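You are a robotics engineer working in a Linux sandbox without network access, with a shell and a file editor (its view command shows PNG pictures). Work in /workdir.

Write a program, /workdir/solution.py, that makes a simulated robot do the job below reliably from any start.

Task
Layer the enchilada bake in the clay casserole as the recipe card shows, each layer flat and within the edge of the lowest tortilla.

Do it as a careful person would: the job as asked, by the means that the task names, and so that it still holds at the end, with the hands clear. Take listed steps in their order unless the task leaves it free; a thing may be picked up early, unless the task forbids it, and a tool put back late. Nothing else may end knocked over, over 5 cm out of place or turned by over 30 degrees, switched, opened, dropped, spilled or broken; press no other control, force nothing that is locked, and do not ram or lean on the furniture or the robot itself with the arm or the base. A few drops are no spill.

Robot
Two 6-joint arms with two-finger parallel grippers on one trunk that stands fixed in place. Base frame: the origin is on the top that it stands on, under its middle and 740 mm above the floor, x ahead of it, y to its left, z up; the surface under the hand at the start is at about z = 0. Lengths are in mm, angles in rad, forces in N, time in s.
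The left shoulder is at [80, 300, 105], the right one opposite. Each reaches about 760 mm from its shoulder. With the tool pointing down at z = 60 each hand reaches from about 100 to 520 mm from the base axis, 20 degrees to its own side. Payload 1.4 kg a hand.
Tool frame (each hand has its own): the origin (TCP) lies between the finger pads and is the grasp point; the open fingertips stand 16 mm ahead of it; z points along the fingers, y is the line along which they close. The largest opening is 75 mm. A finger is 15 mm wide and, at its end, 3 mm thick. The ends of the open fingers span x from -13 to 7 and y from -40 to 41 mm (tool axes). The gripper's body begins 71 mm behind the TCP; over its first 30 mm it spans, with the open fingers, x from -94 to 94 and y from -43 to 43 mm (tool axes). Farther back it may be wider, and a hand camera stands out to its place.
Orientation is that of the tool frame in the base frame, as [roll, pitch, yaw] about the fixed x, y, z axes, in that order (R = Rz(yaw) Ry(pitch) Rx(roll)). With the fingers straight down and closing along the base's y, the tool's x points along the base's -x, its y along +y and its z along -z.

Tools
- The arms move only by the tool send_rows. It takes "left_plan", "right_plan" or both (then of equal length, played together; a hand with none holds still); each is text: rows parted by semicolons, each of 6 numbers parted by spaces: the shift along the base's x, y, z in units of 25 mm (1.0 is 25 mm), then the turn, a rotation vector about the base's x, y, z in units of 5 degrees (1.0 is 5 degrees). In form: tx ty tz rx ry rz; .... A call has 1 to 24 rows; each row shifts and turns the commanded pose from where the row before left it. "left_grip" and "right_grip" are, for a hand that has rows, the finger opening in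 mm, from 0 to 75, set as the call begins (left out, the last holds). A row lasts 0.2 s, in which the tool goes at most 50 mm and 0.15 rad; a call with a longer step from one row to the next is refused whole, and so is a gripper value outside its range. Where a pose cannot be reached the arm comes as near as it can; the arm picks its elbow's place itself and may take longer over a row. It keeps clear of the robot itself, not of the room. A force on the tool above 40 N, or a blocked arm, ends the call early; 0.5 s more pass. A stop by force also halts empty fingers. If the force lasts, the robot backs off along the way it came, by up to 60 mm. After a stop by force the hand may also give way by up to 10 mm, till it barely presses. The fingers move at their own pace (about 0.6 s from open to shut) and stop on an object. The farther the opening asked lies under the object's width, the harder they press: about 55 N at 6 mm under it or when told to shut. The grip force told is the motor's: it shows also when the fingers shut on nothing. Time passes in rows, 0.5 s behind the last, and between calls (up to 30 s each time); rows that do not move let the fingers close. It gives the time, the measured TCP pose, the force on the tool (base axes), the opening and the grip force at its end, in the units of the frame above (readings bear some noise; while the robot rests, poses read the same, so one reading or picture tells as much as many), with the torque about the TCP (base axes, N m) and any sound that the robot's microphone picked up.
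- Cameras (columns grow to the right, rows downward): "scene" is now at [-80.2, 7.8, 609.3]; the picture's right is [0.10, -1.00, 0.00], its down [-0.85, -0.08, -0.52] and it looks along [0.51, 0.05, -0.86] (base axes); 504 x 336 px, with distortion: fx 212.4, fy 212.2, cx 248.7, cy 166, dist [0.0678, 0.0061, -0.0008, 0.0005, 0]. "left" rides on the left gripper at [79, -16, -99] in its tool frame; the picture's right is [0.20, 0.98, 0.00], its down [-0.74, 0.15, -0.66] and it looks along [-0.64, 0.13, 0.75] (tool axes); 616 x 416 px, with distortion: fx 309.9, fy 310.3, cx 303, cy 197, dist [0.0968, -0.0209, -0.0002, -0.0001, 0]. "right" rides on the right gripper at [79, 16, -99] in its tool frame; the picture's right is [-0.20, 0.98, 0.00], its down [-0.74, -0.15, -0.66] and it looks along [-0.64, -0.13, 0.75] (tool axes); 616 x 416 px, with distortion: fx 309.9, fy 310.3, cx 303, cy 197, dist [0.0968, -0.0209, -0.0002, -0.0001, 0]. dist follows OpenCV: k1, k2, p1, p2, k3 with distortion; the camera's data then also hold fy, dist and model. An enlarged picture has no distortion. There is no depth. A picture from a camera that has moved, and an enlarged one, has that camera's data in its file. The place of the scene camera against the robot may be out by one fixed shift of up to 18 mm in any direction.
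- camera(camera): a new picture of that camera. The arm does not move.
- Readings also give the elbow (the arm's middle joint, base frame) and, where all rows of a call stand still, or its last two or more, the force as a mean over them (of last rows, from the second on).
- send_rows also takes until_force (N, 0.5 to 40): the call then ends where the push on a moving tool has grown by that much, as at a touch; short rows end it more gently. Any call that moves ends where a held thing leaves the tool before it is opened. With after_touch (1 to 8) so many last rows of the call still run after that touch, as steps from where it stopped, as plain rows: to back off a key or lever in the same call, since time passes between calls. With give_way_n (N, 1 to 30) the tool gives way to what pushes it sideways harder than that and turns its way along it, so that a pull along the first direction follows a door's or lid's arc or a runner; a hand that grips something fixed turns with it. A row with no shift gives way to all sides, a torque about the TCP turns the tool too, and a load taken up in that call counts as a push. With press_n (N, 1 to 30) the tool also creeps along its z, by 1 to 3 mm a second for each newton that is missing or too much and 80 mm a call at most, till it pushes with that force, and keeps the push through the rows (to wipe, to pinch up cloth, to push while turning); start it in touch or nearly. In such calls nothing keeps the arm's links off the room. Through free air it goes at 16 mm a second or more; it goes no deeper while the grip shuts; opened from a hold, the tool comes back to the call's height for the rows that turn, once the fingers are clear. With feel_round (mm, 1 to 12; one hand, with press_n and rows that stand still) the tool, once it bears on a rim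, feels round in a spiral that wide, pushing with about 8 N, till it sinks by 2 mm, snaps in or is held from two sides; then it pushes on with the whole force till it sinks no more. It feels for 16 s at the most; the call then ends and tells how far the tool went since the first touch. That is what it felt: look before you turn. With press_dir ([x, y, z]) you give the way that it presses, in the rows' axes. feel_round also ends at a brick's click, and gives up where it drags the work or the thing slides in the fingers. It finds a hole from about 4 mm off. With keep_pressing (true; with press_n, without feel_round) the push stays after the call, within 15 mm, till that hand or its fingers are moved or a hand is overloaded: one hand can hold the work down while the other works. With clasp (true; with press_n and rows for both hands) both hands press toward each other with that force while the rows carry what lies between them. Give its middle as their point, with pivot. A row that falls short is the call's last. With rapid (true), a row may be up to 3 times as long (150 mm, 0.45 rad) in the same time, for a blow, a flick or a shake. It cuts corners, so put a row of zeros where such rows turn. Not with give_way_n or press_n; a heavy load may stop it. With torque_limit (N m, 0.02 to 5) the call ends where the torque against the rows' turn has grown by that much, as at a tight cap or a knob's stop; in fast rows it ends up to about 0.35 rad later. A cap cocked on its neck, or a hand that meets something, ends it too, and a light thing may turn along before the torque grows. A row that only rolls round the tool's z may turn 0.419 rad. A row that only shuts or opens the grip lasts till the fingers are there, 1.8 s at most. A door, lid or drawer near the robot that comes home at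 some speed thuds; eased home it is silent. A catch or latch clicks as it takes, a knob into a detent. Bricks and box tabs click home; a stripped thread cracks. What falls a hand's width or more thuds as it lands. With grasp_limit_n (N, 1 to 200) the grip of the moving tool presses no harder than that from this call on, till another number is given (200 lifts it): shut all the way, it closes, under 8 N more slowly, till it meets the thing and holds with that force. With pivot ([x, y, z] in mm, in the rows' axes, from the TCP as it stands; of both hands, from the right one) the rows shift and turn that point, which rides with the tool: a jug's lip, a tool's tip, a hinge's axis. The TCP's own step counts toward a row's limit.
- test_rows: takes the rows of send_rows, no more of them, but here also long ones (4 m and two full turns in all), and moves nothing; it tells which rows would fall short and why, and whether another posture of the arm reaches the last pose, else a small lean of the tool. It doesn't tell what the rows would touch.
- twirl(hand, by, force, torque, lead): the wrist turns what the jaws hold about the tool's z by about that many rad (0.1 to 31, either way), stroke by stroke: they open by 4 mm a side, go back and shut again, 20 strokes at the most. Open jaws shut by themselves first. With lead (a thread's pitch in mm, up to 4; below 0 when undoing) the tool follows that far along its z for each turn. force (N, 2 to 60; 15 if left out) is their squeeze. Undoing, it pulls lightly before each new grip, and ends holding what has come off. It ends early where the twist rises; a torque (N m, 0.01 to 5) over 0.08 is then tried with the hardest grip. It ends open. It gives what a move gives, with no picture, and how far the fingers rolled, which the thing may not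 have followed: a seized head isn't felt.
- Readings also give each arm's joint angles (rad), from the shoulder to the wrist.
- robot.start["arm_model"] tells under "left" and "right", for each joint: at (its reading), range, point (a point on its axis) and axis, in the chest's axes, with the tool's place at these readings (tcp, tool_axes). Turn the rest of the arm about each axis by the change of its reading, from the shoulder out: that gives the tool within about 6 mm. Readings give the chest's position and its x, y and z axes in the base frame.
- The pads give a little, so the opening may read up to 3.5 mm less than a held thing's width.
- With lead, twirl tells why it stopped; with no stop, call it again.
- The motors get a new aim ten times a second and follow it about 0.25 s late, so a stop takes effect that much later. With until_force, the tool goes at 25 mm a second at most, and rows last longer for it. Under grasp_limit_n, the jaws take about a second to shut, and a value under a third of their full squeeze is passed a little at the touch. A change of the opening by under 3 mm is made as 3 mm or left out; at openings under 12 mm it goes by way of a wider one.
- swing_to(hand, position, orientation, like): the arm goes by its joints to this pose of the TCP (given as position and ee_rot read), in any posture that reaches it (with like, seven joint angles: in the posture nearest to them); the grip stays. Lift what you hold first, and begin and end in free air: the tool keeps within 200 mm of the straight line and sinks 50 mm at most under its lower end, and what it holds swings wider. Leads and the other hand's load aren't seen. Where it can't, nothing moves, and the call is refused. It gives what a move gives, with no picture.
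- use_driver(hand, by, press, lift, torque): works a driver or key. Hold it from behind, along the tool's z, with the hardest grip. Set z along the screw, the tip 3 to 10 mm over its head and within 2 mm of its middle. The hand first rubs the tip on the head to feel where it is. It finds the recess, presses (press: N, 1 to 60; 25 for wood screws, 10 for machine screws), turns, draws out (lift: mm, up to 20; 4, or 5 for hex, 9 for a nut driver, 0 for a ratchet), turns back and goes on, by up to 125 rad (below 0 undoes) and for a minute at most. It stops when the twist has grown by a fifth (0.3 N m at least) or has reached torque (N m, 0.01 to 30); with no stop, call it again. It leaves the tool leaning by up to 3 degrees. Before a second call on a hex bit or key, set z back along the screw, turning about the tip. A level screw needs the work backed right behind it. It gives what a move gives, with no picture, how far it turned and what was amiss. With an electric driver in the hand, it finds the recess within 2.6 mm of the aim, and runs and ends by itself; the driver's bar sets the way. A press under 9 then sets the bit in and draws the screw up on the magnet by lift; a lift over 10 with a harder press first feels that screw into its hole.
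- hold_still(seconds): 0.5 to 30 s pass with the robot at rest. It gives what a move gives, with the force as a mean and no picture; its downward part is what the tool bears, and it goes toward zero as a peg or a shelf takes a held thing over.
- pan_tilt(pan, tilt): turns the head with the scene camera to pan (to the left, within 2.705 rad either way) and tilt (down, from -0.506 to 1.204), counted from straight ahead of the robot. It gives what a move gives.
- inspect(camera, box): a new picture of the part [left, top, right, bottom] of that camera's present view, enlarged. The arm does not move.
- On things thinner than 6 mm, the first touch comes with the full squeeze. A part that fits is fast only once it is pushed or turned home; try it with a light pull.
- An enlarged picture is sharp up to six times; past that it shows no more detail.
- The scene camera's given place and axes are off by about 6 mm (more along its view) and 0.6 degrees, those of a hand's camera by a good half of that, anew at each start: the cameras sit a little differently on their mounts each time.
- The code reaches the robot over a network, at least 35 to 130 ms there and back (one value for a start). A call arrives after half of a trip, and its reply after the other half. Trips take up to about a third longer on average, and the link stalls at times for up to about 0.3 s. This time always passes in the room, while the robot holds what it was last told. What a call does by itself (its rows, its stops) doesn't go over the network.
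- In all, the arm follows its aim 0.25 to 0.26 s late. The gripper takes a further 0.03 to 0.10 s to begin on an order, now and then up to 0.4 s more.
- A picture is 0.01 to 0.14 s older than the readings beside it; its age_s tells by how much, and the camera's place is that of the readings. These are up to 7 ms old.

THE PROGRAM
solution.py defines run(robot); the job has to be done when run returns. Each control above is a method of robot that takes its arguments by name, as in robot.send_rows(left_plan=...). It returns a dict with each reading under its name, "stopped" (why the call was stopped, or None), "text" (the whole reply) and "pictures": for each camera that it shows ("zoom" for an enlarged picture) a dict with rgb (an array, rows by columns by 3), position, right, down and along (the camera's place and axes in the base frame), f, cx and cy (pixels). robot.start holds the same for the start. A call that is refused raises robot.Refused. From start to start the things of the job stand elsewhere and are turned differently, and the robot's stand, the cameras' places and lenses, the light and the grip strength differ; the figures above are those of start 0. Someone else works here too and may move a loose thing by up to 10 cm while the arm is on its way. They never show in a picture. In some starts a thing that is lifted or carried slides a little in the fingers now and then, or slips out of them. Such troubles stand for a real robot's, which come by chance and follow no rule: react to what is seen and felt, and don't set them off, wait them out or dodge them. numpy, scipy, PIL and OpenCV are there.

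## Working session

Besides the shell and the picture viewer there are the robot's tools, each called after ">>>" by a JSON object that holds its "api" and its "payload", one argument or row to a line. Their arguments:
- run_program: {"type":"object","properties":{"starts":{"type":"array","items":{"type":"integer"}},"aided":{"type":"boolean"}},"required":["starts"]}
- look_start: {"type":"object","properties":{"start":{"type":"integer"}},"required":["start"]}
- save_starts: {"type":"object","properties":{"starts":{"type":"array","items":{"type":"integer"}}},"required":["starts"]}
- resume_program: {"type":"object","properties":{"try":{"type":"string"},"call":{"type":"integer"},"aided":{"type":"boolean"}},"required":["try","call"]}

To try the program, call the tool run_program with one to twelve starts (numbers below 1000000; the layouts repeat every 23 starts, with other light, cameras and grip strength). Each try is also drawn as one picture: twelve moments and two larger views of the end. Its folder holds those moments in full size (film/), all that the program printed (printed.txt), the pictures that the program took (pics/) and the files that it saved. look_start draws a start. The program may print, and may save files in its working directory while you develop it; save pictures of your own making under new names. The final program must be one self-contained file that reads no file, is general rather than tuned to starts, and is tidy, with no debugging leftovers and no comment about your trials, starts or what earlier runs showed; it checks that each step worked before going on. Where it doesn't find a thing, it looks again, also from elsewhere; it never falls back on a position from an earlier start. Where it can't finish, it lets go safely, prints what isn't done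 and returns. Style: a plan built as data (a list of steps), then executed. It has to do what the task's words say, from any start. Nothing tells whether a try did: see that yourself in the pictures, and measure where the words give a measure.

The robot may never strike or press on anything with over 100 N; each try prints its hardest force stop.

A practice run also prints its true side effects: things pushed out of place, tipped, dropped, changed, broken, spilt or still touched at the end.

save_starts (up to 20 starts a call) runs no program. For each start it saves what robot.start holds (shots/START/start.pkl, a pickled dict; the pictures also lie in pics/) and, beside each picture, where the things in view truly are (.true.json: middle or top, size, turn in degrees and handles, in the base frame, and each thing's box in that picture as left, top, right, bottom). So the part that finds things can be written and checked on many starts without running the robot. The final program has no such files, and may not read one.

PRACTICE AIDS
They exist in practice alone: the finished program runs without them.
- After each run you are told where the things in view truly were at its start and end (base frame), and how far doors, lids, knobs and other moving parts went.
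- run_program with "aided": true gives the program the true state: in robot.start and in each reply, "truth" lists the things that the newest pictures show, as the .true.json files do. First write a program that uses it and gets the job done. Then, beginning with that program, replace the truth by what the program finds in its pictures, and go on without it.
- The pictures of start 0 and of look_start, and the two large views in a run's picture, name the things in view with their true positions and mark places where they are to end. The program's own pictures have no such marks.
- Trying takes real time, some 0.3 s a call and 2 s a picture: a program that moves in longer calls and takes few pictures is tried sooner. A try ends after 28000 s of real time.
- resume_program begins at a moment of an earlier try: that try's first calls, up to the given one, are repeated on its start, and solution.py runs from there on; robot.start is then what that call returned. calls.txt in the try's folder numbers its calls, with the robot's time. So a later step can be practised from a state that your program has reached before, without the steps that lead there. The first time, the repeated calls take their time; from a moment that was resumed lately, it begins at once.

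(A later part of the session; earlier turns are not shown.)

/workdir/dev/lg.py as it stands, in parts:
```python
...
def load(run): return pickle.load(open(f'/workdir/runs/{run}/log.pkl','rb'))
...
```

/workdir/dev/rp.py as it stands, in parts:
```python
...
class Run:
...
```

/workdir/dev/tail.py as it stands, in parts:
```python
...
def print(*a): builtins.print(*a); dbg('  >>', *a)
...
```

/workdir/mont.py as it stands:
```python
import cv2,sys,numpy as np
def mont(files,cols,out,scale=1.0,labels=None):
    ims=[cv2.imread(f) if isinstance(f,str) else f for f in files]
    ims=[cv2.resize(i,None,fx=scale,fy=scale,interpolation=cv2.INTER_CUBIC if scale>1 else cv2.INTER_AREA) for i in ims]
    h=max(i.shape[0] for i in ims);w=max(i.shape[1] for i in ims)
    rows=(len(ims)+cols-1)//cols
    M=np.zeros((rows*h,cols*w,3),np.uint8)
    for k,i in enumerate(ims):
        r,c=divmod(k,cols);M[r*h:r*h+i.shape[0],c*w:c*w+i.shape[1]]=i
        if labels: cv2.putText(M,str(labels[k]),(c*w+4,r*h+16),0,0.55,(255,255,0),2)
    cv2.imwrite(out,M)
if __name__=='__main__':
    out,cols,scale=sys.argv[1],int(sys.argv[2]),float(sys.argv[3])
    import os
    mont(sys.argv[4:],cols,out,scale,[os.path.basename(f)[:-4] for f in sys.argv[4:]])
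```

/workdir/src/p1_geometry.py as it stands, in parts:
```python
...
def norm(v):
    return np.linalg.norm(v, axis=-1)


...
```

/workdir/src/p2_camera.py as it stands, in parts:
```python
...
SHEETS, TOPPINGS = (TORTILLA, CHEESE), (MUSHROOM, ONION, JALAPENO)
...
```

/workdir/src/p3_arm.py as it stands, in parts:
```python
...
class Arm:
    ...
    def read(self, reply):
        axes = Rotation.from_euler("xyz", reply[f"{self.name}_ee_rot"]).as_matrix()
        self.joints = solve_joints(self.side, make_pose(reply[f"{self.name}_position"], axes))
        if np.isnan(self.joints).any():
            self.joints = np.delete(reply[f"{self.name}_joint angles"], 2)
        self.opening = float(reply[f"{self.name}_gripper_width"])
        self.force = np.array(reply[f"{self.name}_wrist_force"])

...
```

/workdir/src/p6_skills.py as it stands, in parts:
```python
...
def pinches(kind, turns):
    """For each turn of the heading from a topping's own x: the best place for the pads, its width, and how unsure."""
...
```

```bash
cd /workdir; ls runs/019_start2 runs/019_start2/film; sed -n 1,60p src/p4_vision.py | grep -n "=" | head -40; grep -n "DISH\|TORTILLA\|CHEESE" src/p2_camera.py src/p1_geometry.py | head -20; grep -h "held\|edge" runs/019_start*/dbg.txt | grep -v "held \[-\?[0-9]\.[0-9],"
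```

```text
runs/019_start2:
calls.txt
dbg.txt
film
film.png
log.pkl
notes.pkl
pics
printed.txt
snaps.pkl
solution.py

runs/019_start2/film:
00_0s.png
01_16s.png
02_44s.png
03_65s.png
04_88s.png
05_112s.png
06_134s.png
07_173s.png
08_206s.png
09_251s.png
10_319s.png
11_366s.png
5:TABLE = vector(np.arange(60, 760, 20)[:, None], np.arange(-860, 861, 20), TOPPING_THICKNESS)
8:@dataclass(eq=False)
15:    lie: Lie = None
21:    def __init__(self, model, shot, centre, half, step, flattest=0.35, slope=(0, 0, 0)):
22:        self.model, self.shot, self.camera, self.step = model, shot, model.camera(shot.joints), step
23:        self.eye = place_of(self.camera)
24:        cells = np.arange(-(half // step), half // step + 1) * step
25:        x, y = cells[:, None], cells[None, :]
26:        self.places = centre + vector(x, y, x * slope[X] + y * slope[Y])
27:        pixels = np.clip(model.project(self.camera, self.places), -9, 9999).astype(np.float32)
28:        rays = self.eye - self.places
29:        self.seen = lookup(shot.free, pixels) & (rays[..., Z] > flattest * norm(rays))
30:        self.rgb = cv2.remap(np.float32(shot.rgb), pixels, None, cv2.INTER_LINEAR)
38:    def shows_well(self, points, margin=22):
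40:        rays = self.eye - self.places
41:        well = np.uint8(self.seen & (norm(rays) < 380) & (rays[..., Z] > 0.6 * norm(rays)))
42:        well = cv2.erode(well, self.disc(margin), borderType=cv2.BORDER_CONSTANT, borderValue=0)
46:        seen = np.float32(self.seen)
47:        total, weight = (cv2.GaussianBlur(part, (0, 0), blur / self.step) for part in (image * seen, seen))
52:        image = self.channel(tint)
53:        slopes = np.array(np.gradient(self.smoothed(image, blur) - self.smoothed(image, 4 * blur))) * 3.5 * blur / self.step
58:        half = int(size / self.step) + 4
59:        fine = (np.arange(-3 * half - 1, 3 * half + 2) / 3) * self.step
60:        x, y = fine[:, None], fine[None, :]
src/p2_camera.py:103:DISH = Kind("casserole", 100.0, 43.0, RED)
src/p2_camera.py:104:TORTILLA = Kind("tortilla", 69.1, 19.0, BRIGHT)
src/p2_camera.py:105:CHEESE = Kind("cheese slice", 56.2, 19.0, BRIGHT)
src/p2_camera.py:109:SHEETS, TOPPINGS = (TORTILLA, CHEESE), (MUSHROOM, ONION, JALAPENO)
src/p2_camera.py:110:ROUNDS = (DISH, *SHEETS)
src/p2_camera.py:111:RIM_WIDTH, DISH_FLOOR, DISH_FLOOR_RADIUS = 6.0, 7.0, 85.0
src/p2_camera.py:113:SLAT_WIDTH, SLAT_HEIGHT, SLAT_PITCH = 14.0, 18.0, {TORTILLA: 43.7, CHEESE: 46.5}
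src/p2_camera.py:329:            if landmark.kind is DISH:
src/p2_camera.py:331:                outward = (rim - self.centre(landmark)) / DISH.radius
src/p2_camera.py:332:                wall_hidden = ((eye - rim) * outward).sum(1) < 0.1 * (eye[Z] - DISH.height)
   edge left [363,337,19] hd 5 p 57 r -90 off [-53.9,0.0,-3.4] w 26 spare 5.0
   held [-51.7,0.3,9.0] tip [349,336,153] 1.6
   !! 198 stopped in row 4 (right hand): the held thing left the tool; the commanded pose is now the measured one []
   edge left [247,538,19] hd 5 p 57 r -90 off [-53.3,-6.0,-3.4] w 26 spare 4.9
   held [-52.5,-3.9,9.0] tip [236,530,152] 1.7
   !! 272 stopped in row 4 (right hand): the held thing left the tool; the commanded pose is now the measured one []
   !! 284 stopped in row 4 (right hand): the held thing left the tool; the commanded pose is now the measured one []
   edge left [385,462,19] hd 0 p 57 r -90 off [-54.0,3.0,-3.4] w 26 spare 4.5
   held [-51.2,4.6,9.0] tip [369,465,152] 1.7
    cook.take_topping(kind); arm = cook.busy; m = arm.model; hold = cook.held.hold
   edge left [384,462,19] hd 355 p 57 r -90 off [-53.9,-6.0,-3.4] w 26 spare 4.3
   held [-53.8,-3.2,9.0] tip [369,456,152] 1.6
   !! 240 stopped in row 2 (right hand): the held thing left the tool; the commanded pose is now the measured one []
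<run_path>.Slipped: stopped in row 2 (right hand): the held thing left the tool; the commanded pose is now the measured one
   edge left [391,426,19] hd 350 p 57 r -90 off [-54.1,0.0,-3.4] w 26 spare 4.1
   held [-54.2,0.4,9.0] tip [375,429,152] 1.6
   !! 229 stopped in row 5 (right hand): the held thing left the tool; the commanded pose is now the measured one []
   !! 275 stopped in row 4 (right hand): the held thing left the tool; the commanded pose is now the measured one []
```

```bash
cd /workdir; python -c "
from PIL import Image
import glob
for s in (2,5,25):
    print([ (f,Image.open(f).size) for f in sorted(glob.glob(f'runs/019_start{s}/film/*'))][:2], Image.open(f'runs/019_start{s}/film.png').size)
"; ls runs/019_start2/pics | head -40; ls runs/019_start5/pics | wc -l
```

```text
[('runs/019_start2/film/00_0s.png', (640, 400)), ('runs/019_start2/film/01_16s.png', (640, 400))] (1280, 1000)
[('runs/019_start5/film/00_0s.png', (640, 400)), ('runs/019_start5/film/01_27s.png', (640, 400))] (1280, 1000)
[('runs/019_start25/film/00_0s.png', (640, 400)), ('runs/019_start25/film/01_26s.png', (640, 400))] (1280, 1000)
000_left.json
000_left.png
000_right.json
000_right.png
000_scene.json
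000_scene.png
003_left.json
003_left.png
007_left.json
007_left.png
010_left.json
010_left.png
016_left.json
016_left.png
020_left.json
020_left.png
024_left.json
024_left.png
027_left.json
027_left.png
031_left.json
031_left.png
034_left.json
034_left.png
038_right.json
038_right.png
041_right.json
041_right.png
045_right.json
045_right.png
050_right.json
050_right.png
054_right.json
054_right.png
058_right.json
058_right.png
061_right.json
061_right.png
065_right.json
065_right.png
66
```

View /workdir/runs/019_start2/film.png

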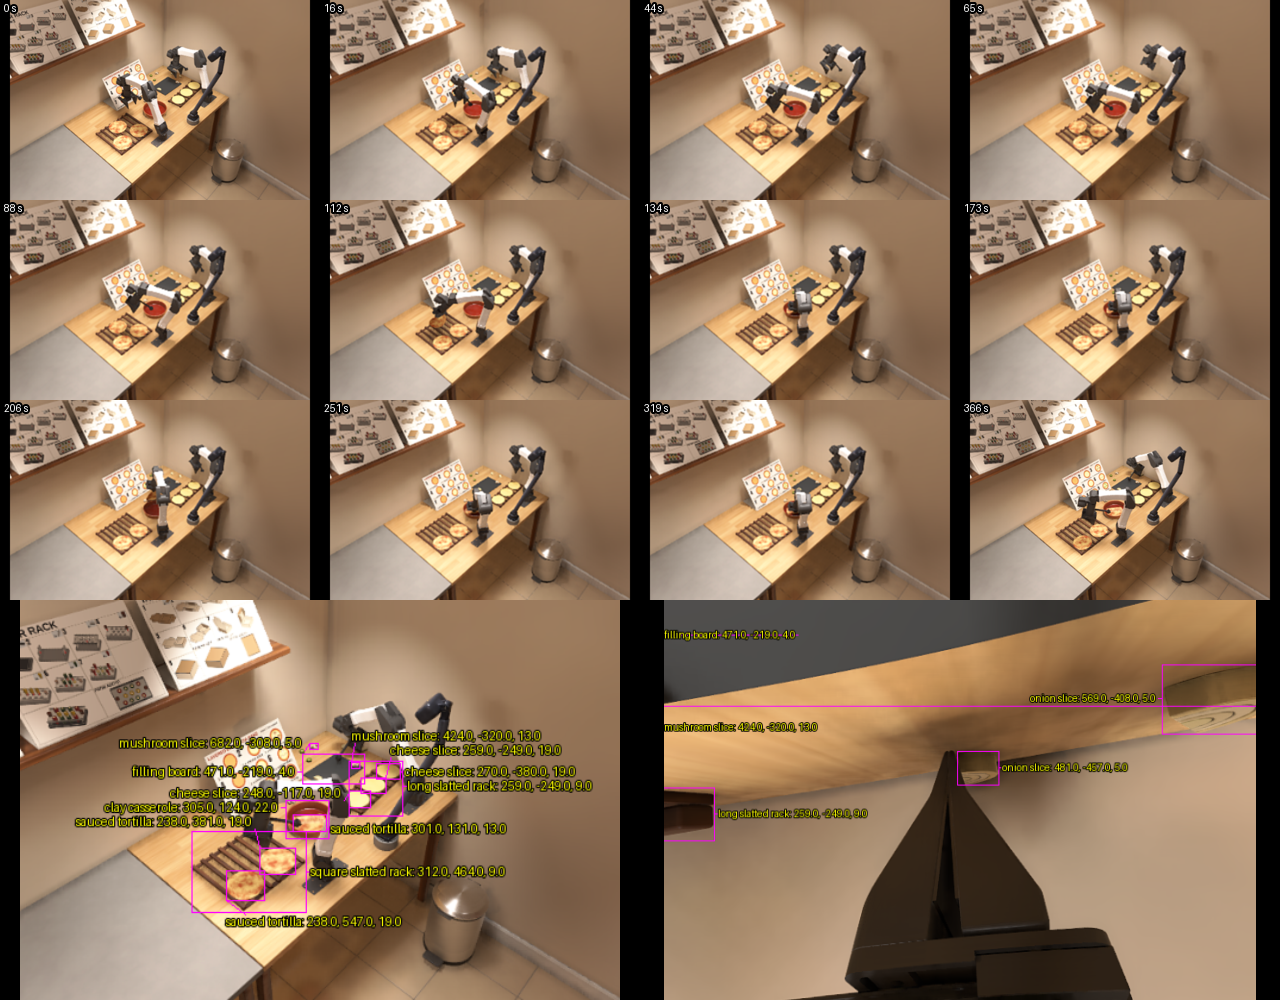

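```bash
cd /workdir; cat dev/rp.py; python - <<'E'
exec(open('dev/rp.py').read())
for s in (2,5,25,11):
    r=Run(f'019_start{s}')
    print(s,[(k,sn['i'],sn['h'],sn['fn'][:2]) for k,sn in enumerate(r.snaps) if 'find_dish' in sn['fn'] or not sn['fn']])
E
```

```text
"""Replay helper: Run(name) gives snaps with shots and models."""
import pickle, glob, os, sys, json, numpy as np, cv2
os.environ['OMP_NUM_THREADS']='1'
sys.path.insert(0,'/workdir')
exec(''.join(open(f).read() for f in sorted(glob.glob('/workdir/src/p*.py'))))
from mont import mont
np.set_printoptions(precision=1, suppress=True, linewidth=170)
KINDS={k.name:k for k in (DISH,*SHEETS,*TOPPINGS)}
def rgb(f): return cv2.imread(f)[...,::-1].copy()
class Run:
    def __init__(s,name):
        s.dir=f'/workdir/runs/{name}'; s.name=name
        s.st,s.calls=pickle.load(open(s.dir+'/log.pkl','rb')); s.snaps=pickle.load(open(s.dir+'/snaps.pkl','rb'))
        files=[f for f in sorted(glob.glob(s.dir+'/pics/*.png'),key=lambda f:int(os.path.basename(f).split('_')[0])) if not os.path.basename(f).startswith('000')]
        cams=[i for i,c in enumerate(s.calls) if c[3].get('pictures')]
        s.file=dict(zip(cams,files))
        for c in s.st['pictures']: s.st['pictures'][c]['rgb']=rgb(f'{s.dir}/pics/000_{c}.png')
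        class R: start=s.st
        s.R=R
    def arms(s,k,before=False):
        """both arms as at snap k (state right after the look, before any fitting)"""
        arms={n:Arm(s.R,n) for n in SIDES}
        for n,a in arms.items():
            sn=[x for x in s.snaps[:k+1] if x['h']==n]
            if not sn: continue
            x=sn[-1]; m=a.model
            m.state=x['state'].copy(); m.covariance=x['cov'].astype(float); m.last=x['q']
            m.covariance=(m.covariance+m.covariance.T)/2+np.diag(np.diag(m.covariance))*1e-5
            m.landmarks=[Landmark(KINDS[nm],ix.copy(),y,su,Lie(**li[0]) if li and li[0] else Lie()) for nm,ix,y,su,*li in x['marks']]
            a.joints=a.aim=x['q']; a.opening=x['w']
        return arms
    def get(s,k):
        x=s.snaps[k]; arms=s.arms(k); a=arms[x['h']]
        room=Room(list(arms.values())); room.dish,room.card,room.back_wall,room.right_wall,room.racks=x['room']
        shot=Shot(rgb(s.file[x['i']]),x['q'],a.model.free_view(x['w']))
        return a,room,shot,x
    def truth(s,k): return s.calls[s.snaps[k]['i']][3].get('truth') or []
    def img(s,k): return cv2.imread(s.file[s.snaps[k]['i']])
    def list(s,f=lambda x:True):
        for k,x in enumerate(s.snaps):
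            if f(x): print(k,x['i']+1,x['h'][0],x['step'][:28],'/'.join(x['fn'][:2]),round(x['w']))
2 [(22, 76, 'left', [])]
5 [(22, 76, 'left', [])]
25 [(22, 76, 'left', [])]
11 [(22, 78, 'left', [])]
```

```bash
cd /workdir; cat dev/sheets.py; for d in runs/0*; do [ -f $d/dbg.txt ] && echo "$(basename $d) $(grep -A3 'check layer 1' $d/dbg.txt | grep RESULT | head -1 | cut -c10-110)"; done | grep dish
```

```text
import re,glob,sys,json,pickle,numpy as np
def rows(pat):
  for f in sorted(glob.glob('runs/%s*/dbg.txt'%pat)):
    L=open(f).read().split('\n'); N=pickle.load(open(f.replace('dbg.txt','notes.pkl'),'rb')); off=np.zeros(2)
    for i,l in enumerate(L):
        if l.startswith('== layer'): tag=l[3:].split(' t ')[0]; tr=[]
        if 'edge' in l and 'hd' in l: edge=l.split()
        if l.startswith('   held') and 'tip' in l: held=json.loads(l.split()[1])
        if l.startswith('   grip 12'): g=l.split()
        if '>>' in l and l.count(':') and 'tr' in dir(): tr.append(l.split(':')[-1][:30])
        if 'RESULT' in l and 'top' in l:
            items=re.findall(r'(\[[-\d,]+\]) top (\S+) open (\S+)',l); c=max(items,key=lambda a:json.loads(a[0])[2])
            n=[x for x in N if x[0]=='choose_trailing' and x[2]==tag and x[6]==5][-1]; hd=float(n[4]['heading'])
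            derr=np.array(json.loads(l.split()[2]),float)
            e=np.array(json.loads(c[0])[:2])-off; R=np.array([[np.cos(hd),np.sin(hd)],[-np.sin(hd),np.cos(hd)]])
            yield dict(run=f.split('/')[1],layer=int(tag[6]),arm=edge[1],roll=int(edge[8]),hd=np.degrees(hd),p=np.degrees(n[4]['pitch']),held=held,e=R@e,derr=R@derr,c=json.loads(c[0]),top=c[1],open=c[2],tr=tr,off=json.loads(l.split()[4]))
            off=np.array(json.loads(l.split()[4]))
if __name__=='__main__':
  for r in sorted(rows(sys.argv[1]),key=lambda r:r['layer']):
    print(r['layer'],r['run'][9:].rjust(2),r['arm'][0],'r%d hd%.0f p%.0f'%(r['roll'],r['hd'],r['p']),'held %.0f,%.0f'%tuple(r['held'][:2]),'ERR %.0f,%.0f'%tuple(r['e']),'dish %.0f,%.0f'%tuple(r['derr']),r['c'],r['top'],r['open'],r['off'] if r['layer']==1 else '',*r['tr'])
015_start0  dish [2,1] off [8.2,-1.8] h 9.0 [8,-1,8] top 14.0 open 1.0
015_start5  dish [0,-1] off [-3.0,-0.6] h 9.0 [-3,-1,9] top 13.0 open 1.0
017_start1  dish [2,-1] off [4.7,0.5] h 9.0 [5,2,9] top 13.0 open 1.0
017_start11  dish [0,-1] off [-2.2,-3.1] h 9.0 [-2,-3,8] top 13.0 open 1.0
017_start14  dish [-2,1] off [-2.7,1.5] h 9.0 [-4,2,8] top 13.0 open 1.0
017_start15  dish [0,0] off [0.0,0.0] h 9.0 [-13,10,14] top 29.0 open 0.55
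017_start17  dish [-1,1] off [-0.1,-1.7] h 9.0 [-1,-2,9] top 13.0 open 1.0
017_start2  dish [1,-1] off [-0.3,2.7] h 9.0 [-1,2,8] top 12.0 open 1.0
017_start21  dish [1,-1] off [-2.5,-1.5] h 9.0 [-3,-1,8] top 13.0 open 1.0
017_start3  dish [2,9] off [1.4,-2.5] h 9.0 [2,-3,9] top 15.0 open 1.0
017_start4  dish [-1,0] off [-1.6,-1.3] h 9.0 [-3,-2,9] top 16.0 open 1.0
017_start7  dish [-1,-1] off [-2.3,-5.2] h 9.0 [-4,-6,11] top 23.0 open 1.0
017_start8  dish [3,-2] off [3.9,-0.2] h 9.0 [4,0,8] top 12.0 open 1.0
017_start9  dish [2,0] off [-0.6,-5.2] h 9.0 [-1,-4,8] top 15.0 open 1.0
```

```bash
cd /workdir; cat > dev/lay1.py <<'E'
import pickle,sys,numpy as np
np.set_printoptions(precision=0,suppress=True,linewidth=200)
def show(run,n=5):
    st,calls=pickle.load(open(f'runs/{run}/log.pkl','rb')); N=pickle.load(open(f'runs/{run}/notes.pkl','rb'))
    x=[x for x in N if x[0]=='choose_trailing' and x[6]==5][0]; h=x[4]; hd=float(h['heading']); arm=x[3]
    R=np.array([[np.cos(hd),-np.sin(hd),0],[np.sin(hd),np.cos(hd),0],[0,0,1]])
    print(run,arm,'hd %.0f p %.0f r %.0f'%tuple(np.degrees([hd,h['pitch'],h['roll']])),h['offset'])
    d=None;out=[]
    for c in calls[x[1]:x[1]+n]:
        T=c[3].get('truth') or []
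        ds=[t for t in T if 'cass' in t['name']]
        if ds: d=np.array(ds[0]['centre'],float)*[1,1,0]
    for c in calls[x[1]:x[1]+n]:
        T=[t for t in c[3].get('truth') or [] if 'tort' in t['name']]
        if not T or d is None: continue
        t=min(T,key=lambda t:np.linalg.norm(np.array(t['centre'])[:2]-d[:2]))
        if np.linalg.norm(np.array(t['centre'])[:2]-d[:2])>150: continue
        if c[0]=='camera' or ';' in str(c[1]): print('   ',c[0][:4],'tcp',(np.array(c[3][arm+'_position'])-d)@R,'c',(t['centre']-d)@R,{k:v for k,v in t.items() if k not in('name','centre','box')})
for r in sys.argv[2:]: show(r,int(sys.argv[1]))
E
python dev/lay1.py 6 019_start2 019_start5 019_start10 017_start15 017_start7 017_start2 | cut -c1-200
```

```text
019_start2 left hd -36 p 70 r -90 [-51.   5.   9.]
    send tcp [ 42.   4. 195.] c [ 48.   6. 131.] {'corners': [[295.0, 55.0, 126.0], [296.0, 54.0, 133.0], [402.0, 141.0, 123.0], [395.0, 144.0, 149.0]], 'top_z': 198.0, 'own_corners': [[370.0, 115.0, Traceback (most recent call last):
  File "/workdir/dev/lay1.py", line 19, in <module>
    for r in sys.argv[2:]: show(r,int(sys.argv[1]))
                           ~~~~^^^^^^^^^^^^^^^^^^^^
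  File "/workdir/dev/lay1.py", line 18, in show
    if c[0]=='camera' or ';' in str(c[1]): print('   ',c[0][:4],'tcp',(np.array(c[3][arm+'_position'])-d)@R,'c',(t['centre']-d)@R,{k:v for k,v in t.items() if k not in('name','centre','box')})
                                                                                ~~~~^^^^^^^^^^^^^^^^^
KeyError: 'left_position'
```

```bash
cd /workdir; python - <<'E'
import pickle
st,calls=pickle.load(open('runs/019_start2/log.pkl','rb'))
print([t for t in calls[76][3]['truth'] if 'tort' in t['name']][0])
print(calls[76][3].keys())
E
```

```text
{'name': 'sauced tortilla', 'centre': [238.0, 381.0, 19.0], 'corners': [[170.0, 393.0, 19.0], [232.0, 311.0, 19.0], [308.0, 381.0, 19.0], [231.0, 451.0, 19.0]], 'top_z': 19.0, 'own_corners': [[286.0, 332.0, 18.0], [286.0, 430.0, 19.0], [189.0, 430.0, 19.0], [189.0, 332.0, 19.0]], 'lies_open': 1.0}
dict_keys(['stopped', 'text', 'taken', 'truth', 'pictures'])
```

```bash
cd /workdir; python - <<'E'
s=open('dev/lay1.py').read()
s=s.replace("""        if c[0]=='camera' or ';' in str(c[1]): print('   ',c[0][:4],'tcp',(np.array(c[3][arm+'_position'])-d)@R,'c',(t['centre']-d)@R,{k:v for k,v in t.items() if k not in('name','centre','box')})""",
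"""        f=lambda p:str(np.round((np.array(p)-d)@R).astype(int).tolist()).replace(' ','')
        if c[0]!='camera' and ';' in str(c[1]): print('   tcp',f(c[3][arm+'_position']),'c',f(t['centre']),'own',f(t['own_corners']),t['lies_open'])""")
open('dev/lay1.py','w').write(s)
E
python dev/lay1.py 8 019_start2 019_start5 019_start10 017_start15 017_start7 017_start2 | cut -c1-200
```

```text
019_start2 left hd -36 p 70 r -90 [-51.   5.   9.]
   tcp [42,4,195] c [48,6,131] own [[58,31,67],[59,67,156],[39,-19,193],[32,-57,104]] 0.18
   tcp [-38,2,43] c [5,1,16] own [[32,21,8],[-13,66,13],[-41,-18,41],[27,-64,12]] 0.85
   tcp [-43,3,38] c [3,2,15] own [[32,21,8],[-15,67,11],[-46,-18,36],[25,-64,12]] 0.86
   tcp [46,4,190] c [49,3,126] own [[41,26,88],[37,62,144],[43,-20,188],[42,-58,99]] 0.28
   tcp [-39,1,44] c [1,4,16] own [[22,28,8],[-21,66,12],[-41,-20,42],[27,-60,17]] 0.79
   tcp [-43,1,38] c [0,4,15] own [[22,28,8],[-21,67,10],[-45,-19,36],[27,-60,17]] 0.82
019_start5 left hd -35 p 74 r -90 [-54.   0.   9.]
   tcp [49,-9,204] c [50,1,132] own [[52,27,68],[54,64,158],[45,-24,194],[50,-64,106]] 0.14
   tcp [-36,-11,50] c [6,0,14] own [[66,26,8],[-21,62,13],[-40,-24,41],[30,-66,8]] 0.95
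   tcp [-40,-11,44] c [6,-1,13] own [[66,26,8],[-21,62,11],[-45,-25,36],[30,-66,8]] 0.99
   tcp [54,-10,199] c [51,-3,129] own [[37,22,70],[45,59,153],[49,-26,190],[55,-68,103]] 0.16
   tcp [-38,-11,49] c [2,-1,16] own [[35,27,8],[-22,61,13],[-42,-26,40],[29,-64,14]] 0.84
   tcp [-41,-12,44] c [2,-1,15] own [[35,27,8],[-23,61,11],[-46,-26,35],[30,-64,14]] 0.87
019_start10 left hd -49 p 74 r -90 [-52.   0.   9.]
   tcp [40,3,193] c [48,-2,128] own [[67,17,63],[32,59,144],[42,-21,193],[34,-63,105]] 0.26
   tcp [-42,2,40] c [10,-2,13] own [[75,18,8],[-10,62,10],[-38,-21,41],[28,-69,8]] 1.0
   tcp [-46,2,35] c [9,-2,11] own [[74,17,8],[-12,63,9],[-43,-21,35],[26,-70,8]] 1.0
   tcp [45,3,189] c [51,-3,124] own [[69,14,59],[37,58,141],[48,-23,189],[34,-63,102]] 0.22
   tcp [-43,2,41] c [9,-3,13] own [[76,15,8],[-10,62,11],[-40,-21,40],[25,-71,8]] 0.99
   tcp [-47,2,36] c [7,-4,12] own [[74,15,8],[-12,62,9],[-44,-21,36],[24,-71,8]] 1.0
017_start15 left hd -33 p 74 r -90 [-52.   5.   9.]
   tcp [44,9,203] c [46,16,127] own [[47,-2,61],[42,81,109],[39,32,193],[56,-51,145]] 0.12
   tcp [46,-7,205] c [49,1,128] own [[47,-16,62],[46,66,112],[42,16,194],[58,-65,145]] 0.12
   tcp [-34,-11,53] c [-14,-3,19] own [[-44,-25,8],[0,59,13],[-39,15,43],[-5,-67,29]] 0.51
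   tcp [-39,-11,48] c [-18,-4,18] own [[-44,-25,8],[-2,58,16],[-44,15,38],[-12,-68,25]] 0.51
017_start7 left hd -37 p 74 r -90 [-52.  -5.   9.]
   tcp [42,22,194] c [47,24,126] own [[55,8,59],[34,87,110],[42,37,193],[50,-44,142]] 0.15
   tcp [43,-11,195] c [47,-8,127] own [[52,-23,59],[41,57,113],[43,4,194],[41,-75,141]] 0.14
   tcp [-41,-13,42] c [9,-7,15] own [[56,-20,7],[21,59,9],[-40,4,41],[-3,-75,9]] 0.9
017_start2 left hd -36 p 74 r -90 [-51.  -5.   9.]
   tcp [42,-4,197] c [44,4,132] own [[60,33,70],[33,63,157],[37,-21,193],[33,-56,102]] 0.22
   tcp [-37,-6,44] c [9,1,14] own [[72,27,8],[-17,64,14],[-40,-23,41],[33,-64,8]] 0.98
   tcp [-42,-6,38] c [7,1,12] own [[70,28,8],[-20,64,12],[-45,-23,35],[30,-63,8]] 1.0
   tcp [-53,-6,27] c [-1,2,10] own [[62,31,8],[-30,63,9],[-56,-24,24],[26,-62,8]] 1.0
```

```bash
cd /workdir; cat > dev/lean.py <<'E'
import pickle,sys,glob,numpy as np
from scipy.spatial.transform import Rotation
def RR(hd): return np.array([[np.cos(hd),-np.sin(hd),0],[np.sin(hd),np.cos(hd),0],[0,0,1]])
def lean(c,arm,name):
    r=c[3]
    if arm+'_position' not in r: return None
    p=np.array(r[arm+'_position']); M=Rotation.from_euler('xyz',r[arm+'_ee_rot']).as_matrix()
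    T=[t for t in r.get('truth') or [] if name in t['name'] and t['centre'][2]>50]
    if not T: return None
    t=T[0]; y=M[:,1]*np.sign(-M[2,1]); y=-y; hd=np.arctan2(y[1],y[0])
    o=(np.array(t['own_corners'])-t['centre'])@RR(hd); o=o[np.argsort(o[:,2])]
    pitch=np.degrees(np.arccos(abs(M[2,1])))
    return pitch,o
for d in sorted(glob.glob('runs/%s*'%sys.argv[1])):
    st,calls=pickle.load(open(d+'/log.pkl','rb')); N=pickle.load(open(d+'/notes.pkl','rb'))
    for x in N:
        if x[0]!='choose_trailing' or x[6]!=5: continue
        name='tort' if 'tort' in x[2] else 'chee'
        if name!=sys.argv[2]: continue
        k=x[1]; j=next((i for i in range(k,len(calls)) if calls[i][0]=='camera'),None)
        a=lean(calls[k-1],x[3],name); b=lean(calls[j-1],x[3],name)
        f=lambda a:'-' if a is None else 'p%3.0f low %3.0f,%3.0f 2nd %3.0f,%3.0f top %3.0f'%(a[0],*a[1][0,::2],*a[1][1,::2],a[1][3,0])
        print(d[9:].ljust(8),x[2][6],f(a),'|',f(b))
E
python dev/lean.py 017 tort | sort -k2,2 -s
```

```text
start1   1 p 57 low  14,-64 2nd  -9,-24 top -12 | p 69 low  10,-65 2nd -13,-23 top  -8
start2   1 p 57 low  19,-61 2nd -29,-31 top -12 | p 74 low  18,-62 2nd -14,-30 top  -8
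start3   1 p 56 low   1,-55 2nd   5,-42 top  -4 | p 75 low  -6,-53 2nd   8,-43 top   2
start4   1 p 59 low  12,-66 2nd -10,-17 top -11 | p 75 low   3,-67 2nd -10,-12 top  -4
start7   1 p 58 low  11,-65 2nd  -5,-17 top -11 | p 74 low   7,-67 2nd -11,-15 top  -6
start8   1 p 57 low   5,-66 2nd -19,-23 top  -9 | p 66 low   3,-66 2nd -13,-23 top  -6
start9   1 p 55 low  17,-65 2nd -14,-15 top -11 | p 70 low   2,-68 2nd  -5,-12 top  -5
start1   4 p 70 low   7,-56 2nd   3,-39 top  -5 | p 59 low   7,-57 2nd  -3,-39 top  -6
start2   4 p 56 low  13,-65 2nd  -8,-15 top  -8 | p 58 low  11,-65 2nd  -3,-16 top  -9
start3   4 p 57 low  28,-52 2nd -17,-43 top -37 | p 57 low  38,-48 2nd -26,-46 top -33
start4   4 p 59 low  -2,-67 2nd  10,-20 top  -9 | p 63 low  -1,-67 2nd  20,-19 top  -9
start7   4 p 58 low   1,-66 2nd   9,-23 top  -9 | p 60 low  -7,-66 2nd  17,-20 top -10
start8   4 p 55 low  26,-61 2nd -14,-19 top  -5 | p 58 low  28,-60 2nd  -7,-19 top  -9
start9   4 p 54 low  13,-63 2nd -23,-29 top -12 | p 54 low  13,-62 2nd -13,-30 top -13
start1   7 p 68 low  -2,-67 2nd  -7,-15 top   2 | p 57 low   3,-67 2nd  -8,-14 top  -1
start3   7 p 56 low   6,-65 2nd  -6,-24 top -11 | p 47 low   4,-65 2nd  -6,-23 top -11
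start4   7 p 68 low   9,-59 2nd  -3,-35 top -14 | p 60 low   5,-59 2nd  -2,-35 top -12
start8   7 p 68 low   0,-65 2nd  31,-18 top  -8 | p 59 low -10,-66 2nd  32,-17 top  -8
start9   7 p 66 low  -4,-60 2nd  13,-33 top  -0 | p 55 low  -5,-60 2nd  11,-32 top  -0
start11  1 p 60 low  14,-66 2nd  -3,-15 top  -9 | p 76 low  15,-67 2nd -12,-13 top  -5
start14  1 p 55 low  -3,-67 2nd  13,-23 top  -7 | p 71 low  14,-65 2nd  -4,-23 top  -4
start15  1 p 57 low   5,-65 2nd  -1,-20 top  -9 | p 70 low  -3,-66 2nd  -5,-17 top  -6
start17  1 p 60 low  18,-66 2nd -16,-15 top -10 | p 73 low   9,-67 2nd -12,-12 top  -2
start21  1 p 57 low   2,-65 2nd   6,-26 top  -8 | p 73 low  -5,-65 2nd  13,-23 top  -5
start11  4 p 60 low  31,-62 2nd -23,-24 top  -8 | p 60 low  20,-65 2nd  -5,-21 top  -8
start14  4 p 83 low   6,-66 2nd   4,-19 top  -8 | p 51 low  29,-62 2nd -23,-21 top -10
start15  4 p 55 low   7,-66 2nd -12,-23 top  -9 | p 54 low  -1,-66 2nd   3,-20 top -11
start17  4 p 58 low   8,-65 2nd  -0,-27 top -11 | p 58 low  16,-63 2nd   1,-28 top -10
start21  4 p 58 low  11,-66 2nd  -2,-18 top -10 | p 57 low   7,-67 2nd  -4,-16 top  -9
start11  7 p 67 low  19,-62 2nd -20,-29 top -21 | -
start14  7 p 90 low  -1,-56 2nd   1,-39 top -15 | p 55 low   8,-56 2nd   6,-39 top -24
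start15  7 p 66 low   7,-54 2nd   2,-43 top  -8 | p 55 low  -4,-51 2nd   8,-45 top  -5
start17  7 p 86 low   5,-51 2nd   1,-46 top  -4 | p 55 low   8,-51 2nd  -5,-47 top  -9
```

```bash
cd /workdir; python - <<'E'
exec(open('dev/rp.py').read())
T=np.arange(0,181,10)
for k in TOPPINGS:
    a,b,w,u=pinches(k,np.radians(T)); print(k.name); print(' turn ',T.astype(float)); print(' ahead',a); print(' width',w); print(' unsure',u)
E
cat dev/dry.py | head -70; cat dryall.sh
```

```text
mushroom slice
 turn  [  0.  10.  20.  30.  40.  50.  60.  70.  80.  90. 100. 110. 120. 130. 140. 150. 160. 170. 180.]
 ahead [ 0.   1.   0.  -1.5 -4.   7.   4.5  3.5  2.   1.5  2.   3.5  4.5  7.  -4.  -1.5  0.   1.   0. ]
 width [34.5 35.5 36.  35.5 34.5 35.  36.  37.5 38.  38.  38.  37.5 36.  35.  34.5 35.5 36.  35.5 34.5]
 unsure [0.2 0.2 0.2 0.6 1.1 1.3 0.8 0.5 0.3 0.2 0.3 0.5 0.8 1.3 1.1 0.6 0.2 0.2 0.2]
onion slice
 turn  [  0.  10.  20.  30.  40.  50.  60.  70.  80.  90. 100. 110. 120. 130. 140. 150. 160. 170. 180.]
 ahead [ 0.  -4.5 -3.  -3.5 -6.5  4.   0.5 -0.5 -2.5 -4.  -2.5 -0.5  0.5  4.  -6.5 -3.5 -3.  -4.5  0. ]
 width [21.  23.  25.5 28.  30.5 38.  40.5 42.  43.5 43.  43.5 42.  40.5 38.  30.5 28.  25.5 23.  21.5]
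 unsure [0.2 0.8 1.3 1.6 2.1 1.6 1.1 0.7 0.5 0.3 0.5 0.7 1.1 1.6 2.1 1.6 1.3 0.8 0.3]
jalapeno ring
 turn  [  0.  10.  20.  30.  40.  50.  60.  70.  80.  90. 100. 110. 120. 130. 140. 150. 160. 170. 180.]
 ahead [0. 0. 0. 0. 0. 0. 0. 0. 0. 0. 0. 0. 0. 0. 0. 0. 0. 0. 0.]
 width [27. 27. 27. 27. 28. 27. 27. 27. 27. 27. 27. 27. 27. 27. 27. 27. 27. 28. 27.]
 unsure [0.1 0.1 0.1 0.1 0.1 0.1 0.1 0.1 0.1 0.1 0.1 0.1 0.1 0.1 0.1 0.1 0.1 0.1 0.1]
"""Planning-only run: kinematic robot, perception replaced by the truth."""
import sys,os,glob,pickle,time; sys.path.insert(0,'/workdir/dev')
n=int(sys.argv[1]); os.makedirs(f'/workdir/tmp/f{n}',exist_ok=True); os.chdir(f'/workdir/tmp/f{n}')
exec(''.join(open(f).read() for f in sorted(glob.glob('/workdir/src/p*.py'))+['/workdir/dev/log.py','/workdir/dev/tail.py']))
from fake import Fake
T=[t for t in pickle.load(open('/workdir/tmp/layouts.pkl','rb'))[n%23]]
rng=np.random.default_rng(n)
KINDS={'tort':TORTILLA,'chee':CHEESE,'cass':DISH,'mush':MUSHROOM,'onio':ONION,'jala':JALAPENO}
W=[(k,np.array(t['centre'],float),np.radians(t.get('yaw',0))) for t in T for s,k in KINDS.items() if s in t['name']]
W=[(k,at_height(c,k.height) if k in ROUNDS else c+5*UP,y) for k,c,y in W]
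for k in TOPPINGS:
    if sum(w[0] is k for w in W)<3: W.append((k,[w[1] for w in W if w[0] is DISH][0]*[1,1,0]+[150,-330,10],0.))
dish=[c for k,c,y in W if k is DISH][0]; dx,dy=(-90,-350) if dish[1]<-100 else (0,-100) if dish[1]<80 else (0,0)
def see(m,shot,kinds,far):
    cam=m.camera(shot.joints); out=[]
    for k,c,y in W:
        if k in kinds and lookup(shot.free,m.project(cam,ring(c,k.radius,12))).mean()>.5 and norm(c-place_of(cam))<far:
            l=m.nearest(k,c,5) or m.add(k,c); l.yaw,l.support=y,1; out.append(l)
    return out
def spot_rounds(m,shot,rough=False): see(m,shot,ROUNDS,450)
def follow_rounds(m,shot): return []
def spot_toppings(m,shot,room,c,half,step=1):
    v=TopView(m,shot,at_height(c,14),half,4,.3); v.seen&=room.open_table(v.places,v.eye); room.looks+=v.shows_well(TABLE); out=[]
    for k,p,y in W:
        if k in TOPPINGS and lookup(v.seen,(ring(p,k.radius,12)-v.places[0,0])[:,1::-1]/4).mean()>.8 and (v.eye-p)[2]>.45*norm(v.eye-p):
            l=m.nearest(k,p,5) or m.add(k,p); l.yaw,l.support,l.lie=y,1,lie_of(p); out.append(l)
    return out
def follow_topping(*a): return True
def lie_of(p):
    b=np.array([t for t in T if 'board' in t['name']][0]['centre']); t=min(T,key=lambda t:norm(t['centre']-p+5*UP)); d=abs(p-b)[:2]-[87.5,120]; i=d.argmax()
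    up=bearing(np.eye(3)[i]*(b-p)); return Lie(up,d[i]+5*np.sin(np.radians(t.get('tilt',0))),np.radians(t.get('tilt',0)),p[2])
def find_card(v,r): return shift([*{0:(550,130),1:(546,36),3:(502,-206),6:(544,154),7:(554,149),9:(547,150),10:(541,44)}.get(n%23,(545+dx,126+dy)),0]),1
def find_wall(v,r,a,b,o): return ((-350-(-475+dy)) if o[1] else 250+dx*2/3),1
def find_slats(m,sh,l,about):
    rack=[t for t in T if ('long' if l.kind is CHEESE else 'square') in t['name']]
    return (np.radians(rack[0]['yaw']+90) if rack else 0.),rng.uniform(-22,22)
Calibration.fit_fingers=lambda *a:None; Calibration.fit_rounds=lambda *a:None
_f=Cook.forget
def forget(c,k,p):
    if c.busy.tip[Z]<30: W[:]=[w for w in W if not(w[0] is k and norm(w[1]-p)<10)]
    _f(c,k,p)
Cook.forget=forget
for nm in ('check_sheet',): pass
run(Fake(n))
#!/bin/bash
export OMP_NUM_THREADS=1
seq 0 22 | xargs -P2 -I{} sh -c 'python3 /workdir/dev/dry.py {} >/dev/null 2>&1'
for n in $(seq 0 22); do echo "$n: $(tail -1 /workdir/tmp/f$n/dbg.txt) minp $(grep pinch /workdir/tmp/f$n/dbg.txt | sed 's/.* p \([0-9]*\) .*clear \[\(.*\)\]/\1(\2)/' | sort -n | head -2 | tr '\n' ' ') left $(grep -c 'pinch left' /workdir/tmp/f$n/dbg.txt)"; grep -E ">>|Error" /workdir/tmp/f$n/dbg.txt | grep -v layered | cut -c1-120 | uniq -c | head -5; done
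```

```bash
cd /workdir; for d in runs/01[5-7]*; do echo "$(basename $d) $(grep 'held.*tip' $d/dbg.txt | awk '{printf "%s/%s ", $2, $NF}' | sed 's/,9.0\]//g; s/\[//g')"; done; python dev/sheets.py 017 | cut -c1-110
```

```text
015_start0 -51.3,3.1/1.7 -38.8,1.7/1.7 -52.8,2.1/1.7 -43.3,6.2/1.7 -56.8,3.5/1.4 -49.4,-3.9/1.4 
015_start5 -54.3,0.4/1.6 -36.4,-6.3/1.8 -56.1,0.1/1.6 -44.7,0.7/1.6 -54.6,-1.5/1.6 -43.9,-2.7/1.6 
016_start0 
017_start1 -48.6,2.8/1.7 -43.2,-3.1/1.7 -53.6,-9.5/1.4 -38.1,-1.0/1.7 -58.0,3.3/1.1 -34.8,-3.9/1.7 
017_start11 -52.6,-4.1/1.7 -33.8,10.3/1.7 -53.5,-2.9/1.7 -41.7,1.7/1.7 -54.9,0.5/1.1 
017_start14 -52.4,-2.2/1.6 -38.8,-2.2/1.7 -57.4,-1.8/1.6 -42.9,3.8/1.6 -54.7,2.1/1.5 -44.1,-0.6/1.5 
017_start15 -52.4,5.1/1.6 -34.6,-5.3/1.6 -51.8,0.6/1.6 -46.5,-0.7/1.4 -54.9,-1.2/1.4 -43.2,-5.5/1.8 
017_start17 -52.7,4.3/1.6 -38.4,-1.1/1.6 -52.4,-1.0/1.6 -39.8,-3.8/1.8 -55.9,0.6/1.6 -39.0,4.5/1.6 
017_start2 -51.4,-4.6/1.7 -37.6,16.2/1.7 -53.5,6.5/1.7 -43.3,-1.0/1.7 
017_start21 -53.4,-5.1/1.6 -38.6,0.2/1.6 -55.2,2.3/1.6 -39.2,8.0/1.6 
017_start3 -51.2,-2.1/1.7 -41.2,-15.4/1.7 -47.5,-13.6/1.9 -42.4,7.4/1.4 -50.5,-0.2/1.7 -43.7,7.6/1.2 
017_start4 -51.5,-5.9/1.7 -37.9,-7.7/1.7 -51.9,-3.3/1.7 -33.4,1.1/1.7 -51.8,2.2/1.7 -39.0,-3.4/1.7 
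017_start7 -51.6,-4.6/1.5 -40.2,-2.8/1.7 -52.5,-2.0/1.5 -38.5,2.2/1.5 
017_start8 -46.7,5.1/1.7 -39.1,-1.2/1.7 -53.4,3.6/1.7 -37.2,0.9/1.7 -52.8,-1.5/1.4 -46.7,2.3/1.4 
017_start9 -53.3,1.7/1.8 -39.1,-11.5/1.8 -51.6,-0.7/1.8 -34.9,-2.1/1.8 -53.3,-2.8/1.6 -41.5,4.9/1.8 
1  1 l r90 hd-51 p70 held -49,3 ERR 2,5 dish 2,1 [5, 2, 9] 13.0 1.0 [4.7, 0.5]
1 11 l r-90 hd-33 p74 held -53,-4 ERR -0,-4 dish 1,-1 [-2, -3, 8] 13.0 1.0 [-2.2, -3.1]
1 14 l r-90 hd-46 p74 held -52,-2 ERR -4,-2 dish -2,-1 [-4, 2, 8] 13.0 1.0 [-2.7, 1.5]
1 15 l r-90 hd-33 p74 held -52,5 ERR -16,1 dish 0,0 [-13, 10, 14] 29.0 0.55 [0.0, 0.0]
1 17 l r-90 hd-40 p74 held -53,4 ERR 1,-2 dish -1,0 [-1, -2, 9] 13.0 1.0 [-0.1, -1.7]
1  2 l r-90 hd-36 p74 held -51,-5 ERR -2,1 dish 1,-0 [-1, 2, 8] 12.0 1.0 [-0.3, 2.7]
1 21 l r-90 hd-37 p74 held -53,-5 ERR -2,-3 dish 1,-0 [-3, -1, 8] 13.0 1.0 [-2.5, -1.5]
1  3 r r-90 hd26 p74 held -51,-2 ERR 1,-4 dish 6,7 [2, -3, 9] 15.0 1.0 [1.4, -2.5]
1  4 l r-90 hd-37 p74 held -52,-6 ERR -1,-3 dish -1,-1 [-3, -2, 9] 16.0 1.0 [-1.6, -1.3]
1  7 l r-90 hd-37 p74 held -52,-5 ERR 0,-7 dish -0,-1 [-4, -6, 11] 23.0 1.0 [-2.3, -5.2]
1  8 l r90 hd-43 p66 held -47,5 ERR 3,3 dish 4,1 [4, 0, 8] 12.0 1.0 [3.9, -0.2]
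1  9 l r-90 hd-34 p74 held -53,2 ERR 1,-4 dish 2,1 [-1, -4, 8] 15.0 1.0 [-0.6, -5.2]
2  1 r r-90 hd55 p66 held -43,-3 ERR -2,-3 dish -6,2 [6, -3, 10] 13.0 1.0 
2 11 l r90 hd-34 p62 held -34,10 ERR 1,-5 dish -0,-1 [-4, -8, 10] 15.0 1.0 
2 14 r r-90 hd52 p66 held -39,-2 ERR -5,-5 dish -3,1 [-2, -6, 10] 11.0 1.0 
2 15 r r-90 hd58 p66 held -35,-5 ERR 4,-0 dish -4,-0 [2, 3, 16] 24.0 1.0 
2 17 r r90 hd56 p62 held -38,-1 ERR 1,-6 dish 2,-5 [6, -4, 10] 13.0 1.0 
2  2 r r-90 hd77 p62 held -38,16 ERR -7,1 dish -5,3 [-3, -4, 10] 14.0 1.0 
2 21 r r90 hd149 p62 held -39,0 ERR 4,-2 dish 2,6 [-5, 2, 10] 13.0 1.0 
2  3 r r90 hd25 p66 held -41,-15 ERR 2,2 dish 5,9 [2, 0, 10] 13.0 1.0 
2  4 l r90 hd-37 p62 held -38,-8 ERR 4,-2 dish -2,-0 [0, -5, 10] 12.0 1.0 
2  7 r r-90 hd63 p66 held -40,-3 ERR -1,-1 dish -2,-2 [-2, -7, 12] 22.0 1.0 
2  8 r r-90 hd49 p62 held -39,-1 ERR 0,0 dish 1,-1 [4, 0, 10] 13.0 1.0 
2  9 r r-90 hd60 p70 held -39,-12 ERR -1,-5 dish -4,-1 [3, -8, 10] 13.0 1.0 
4  1 l r90 hd-3 p58 held -54,-10 ERR 3,-10 dish 2,-1 [7, -10, 19] 23.0 1.0 
4 11 l r-90 hd-106 p58 held -54,-3 ERR -0,-3 dish 1,-1 [-5, -2, 18] 24.0 1.0 
4 14 l r90 hd-47 p58 held -57,-2 ERR -1,4 dish -3,-2 [0, 5, 18] 24.0 1.0 
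4 15 l r-90 hd-33 p58 held -52,1 ERR 3,-3 dish -1,-1 [1, -4, 23] 34.0 0.99 
4 17 l r-90 hd-40 p58 held -52,-1 ERR -1,1 dish -1,0 [0, 0, 19] 24.0 1.0 
4  2 l r-90 hd-35 p58 held -54,6 ERR -3,-3 dish 1,-1 [-5, 2, 19] 24.0 1.0 
4 21 l r-90 hd-37 p58 held -55,2 ERR -1,-1 dish 1,-0 [-4, -2, 19] 24.0 1.0 
4  3 r r-90 hd-63 p58 held -48,-14 ERR 1,-6 dish -8,6 [-3, -6, 18] 24.0 1.0 
4  4 l r-90 hd-37 p62 held -52,-3 ERR -1,-2 dish -1,0 [-4, -2, 19] 24.0 1.0 
4  7 l r-90 hd-54 p58 held -52,-2 ERR 0,-5 dish 0,-1 [-6, -8, 20] 24.0 1.0 
4  8 l r-90 hd-43 p58 held -53,4 ERR 1,-3 dish 4,1 [2, -3, 18] 24.0 1.0 
4  9 l r-90 hd-35 p58 held -52,-1 ERR -1,4 dish 2,1 [1, -2, 18] 25.0 1.0 
5  1 r r90 hd55 p58 held -38,-1 ERR 2,-4 dish -6,2 [9, 0, 23] 26.0 1.0 
5 11 r r90 hd59 p58 held -42,2 ERR 2,-6 dish 2,-3 [4, -5, 23] 29.0 1.0 
5 14 r r90 hd52 p58 held -43,4 ERR 0,-4 dish -3,0 [1, -1, 23] 26.0 1.0 
5 15 r r-90 hd58 p58 held -46,-1 ERR 6,6 dish -4,1 [-2, 8, 27] 34.0 1.0 
5 17 r r-90 hd65 p58 held -40,-4 ERR -0,2 dish 1,-3 [-2, -1, 24] 28.0 1.0 
5  2 r r90 hd60 p58 held -43,-1 ERR 1,-13 dish -5,2 [11, -3, 23] 27.0 1.0 
5 21 r r90 hd61 p58 held -39,8 ERR 2,-4 dish -6,2 [2, -2, 23] 26.0 1.0 
5  3 r r90 hd57 p62 held -42,7 ERR 0,-5 dish 9,4 [6, -5, 23] 25.0 1.0 
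5  4 r r90 hd64 p58 held -33,1 ERR -1,2 dish -2,-1 [-4, -1, 24] 25.0 1.0 
5  7 r r90 hd63 p58 held -38,2 ERR 2,-7 dish -1,-2 [5, -7, 24] 29.0 1.0 
5  8 r r90 hd49 p58 held -37,1 ERR 3,-4 dish 1,-1 [9, -1, 23] 25.0 1.0 
5  9 r r90 hd59 p58 held -35,-2 ERR 3,-2 dish -3,-2 [3, -4, 23] 26.0 1.0 
7  1 l r-90 hd-43 p58 held -58,3 ERR 6,5 dish 2,1 [12, 0, 32] 37.0 1.0 
7 14 l r-90 hd-47 p58 held -55,2 ERR 2,-13 dish -3,-2 [-11, -9, 31] 39.0 1.0 
7 15 l r90 hd-33 p58 held -55,-1 ERR 2,1 dish -1,-1 [2, 0, 36] 44.0 1.0 
7 17 l r90 hd-40 p58 held -56,1 ERR 3,-3 dish -1,0 [0, -6, 32] 38.0 1.0 
7  3 l r90 hd-69 p50 held -50,-0 ERR 0,-1 dish -2,2 [1, -3, 32] 39.0 1.0 
7  4 l r90 hd-37 p58 held -52,2 ERR 2,-8 dish -2,-0 [-5, -9, 32] 38.0 1.0 
7  8 l r-90 hd-43 p58 held -53,-2 ERR 2,-18 dish 4,1 [-7, -15, 29] 39.0 0.98 
7  9 l r-90 hd-35 p58 held -53,-3 ERR 2,-12 dish 1,1 [-6, -16, 32] 39.0 1.0 
8  1 r r-90 hd55 p58 held -35,-4 ERR 2,7 dish -6,2 [0, 6, 38] 42.0 1.0 
8 14 r r90 hd52 p58 held -44,-1 ERR 3,0 dish -2,1 [-1, 4, 38] 42.0 1.0 
8 15 r r-90 hd58 p58 held -43,-6 ERR 3,7 dish -4,1 [-4, 6, 41] 46.0 1.0 
8 17 r r90 hd65 p58 held -39,4 ERR 0,-10 dish 1,-3 [9, -6, 37] 42.0 1.0 
8  3 r r-90 hd-63 p58 held -44,8 ERR 2,-14 dish -8,6 [-10, -11, 35] 41.0 1.0 
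8  4 r r-90 hd64 p58 held -39,-3 ERR -2,3 dish -2,-1 [-5, -2, 38] 40.0 1.0 
8  8 r r90 hd49 p58 held -47,2 ERR 0,1 dish 1,-1 [3, 1, 38] 42.0 1.0 
8  9 r r90 hd59 p58 held -42,5 ERR -1,2 dish -2,-2 [-3, -5, 37] 39.0 1.0 grep: runs/016_start0/dbg.txt: No such file or directory
```

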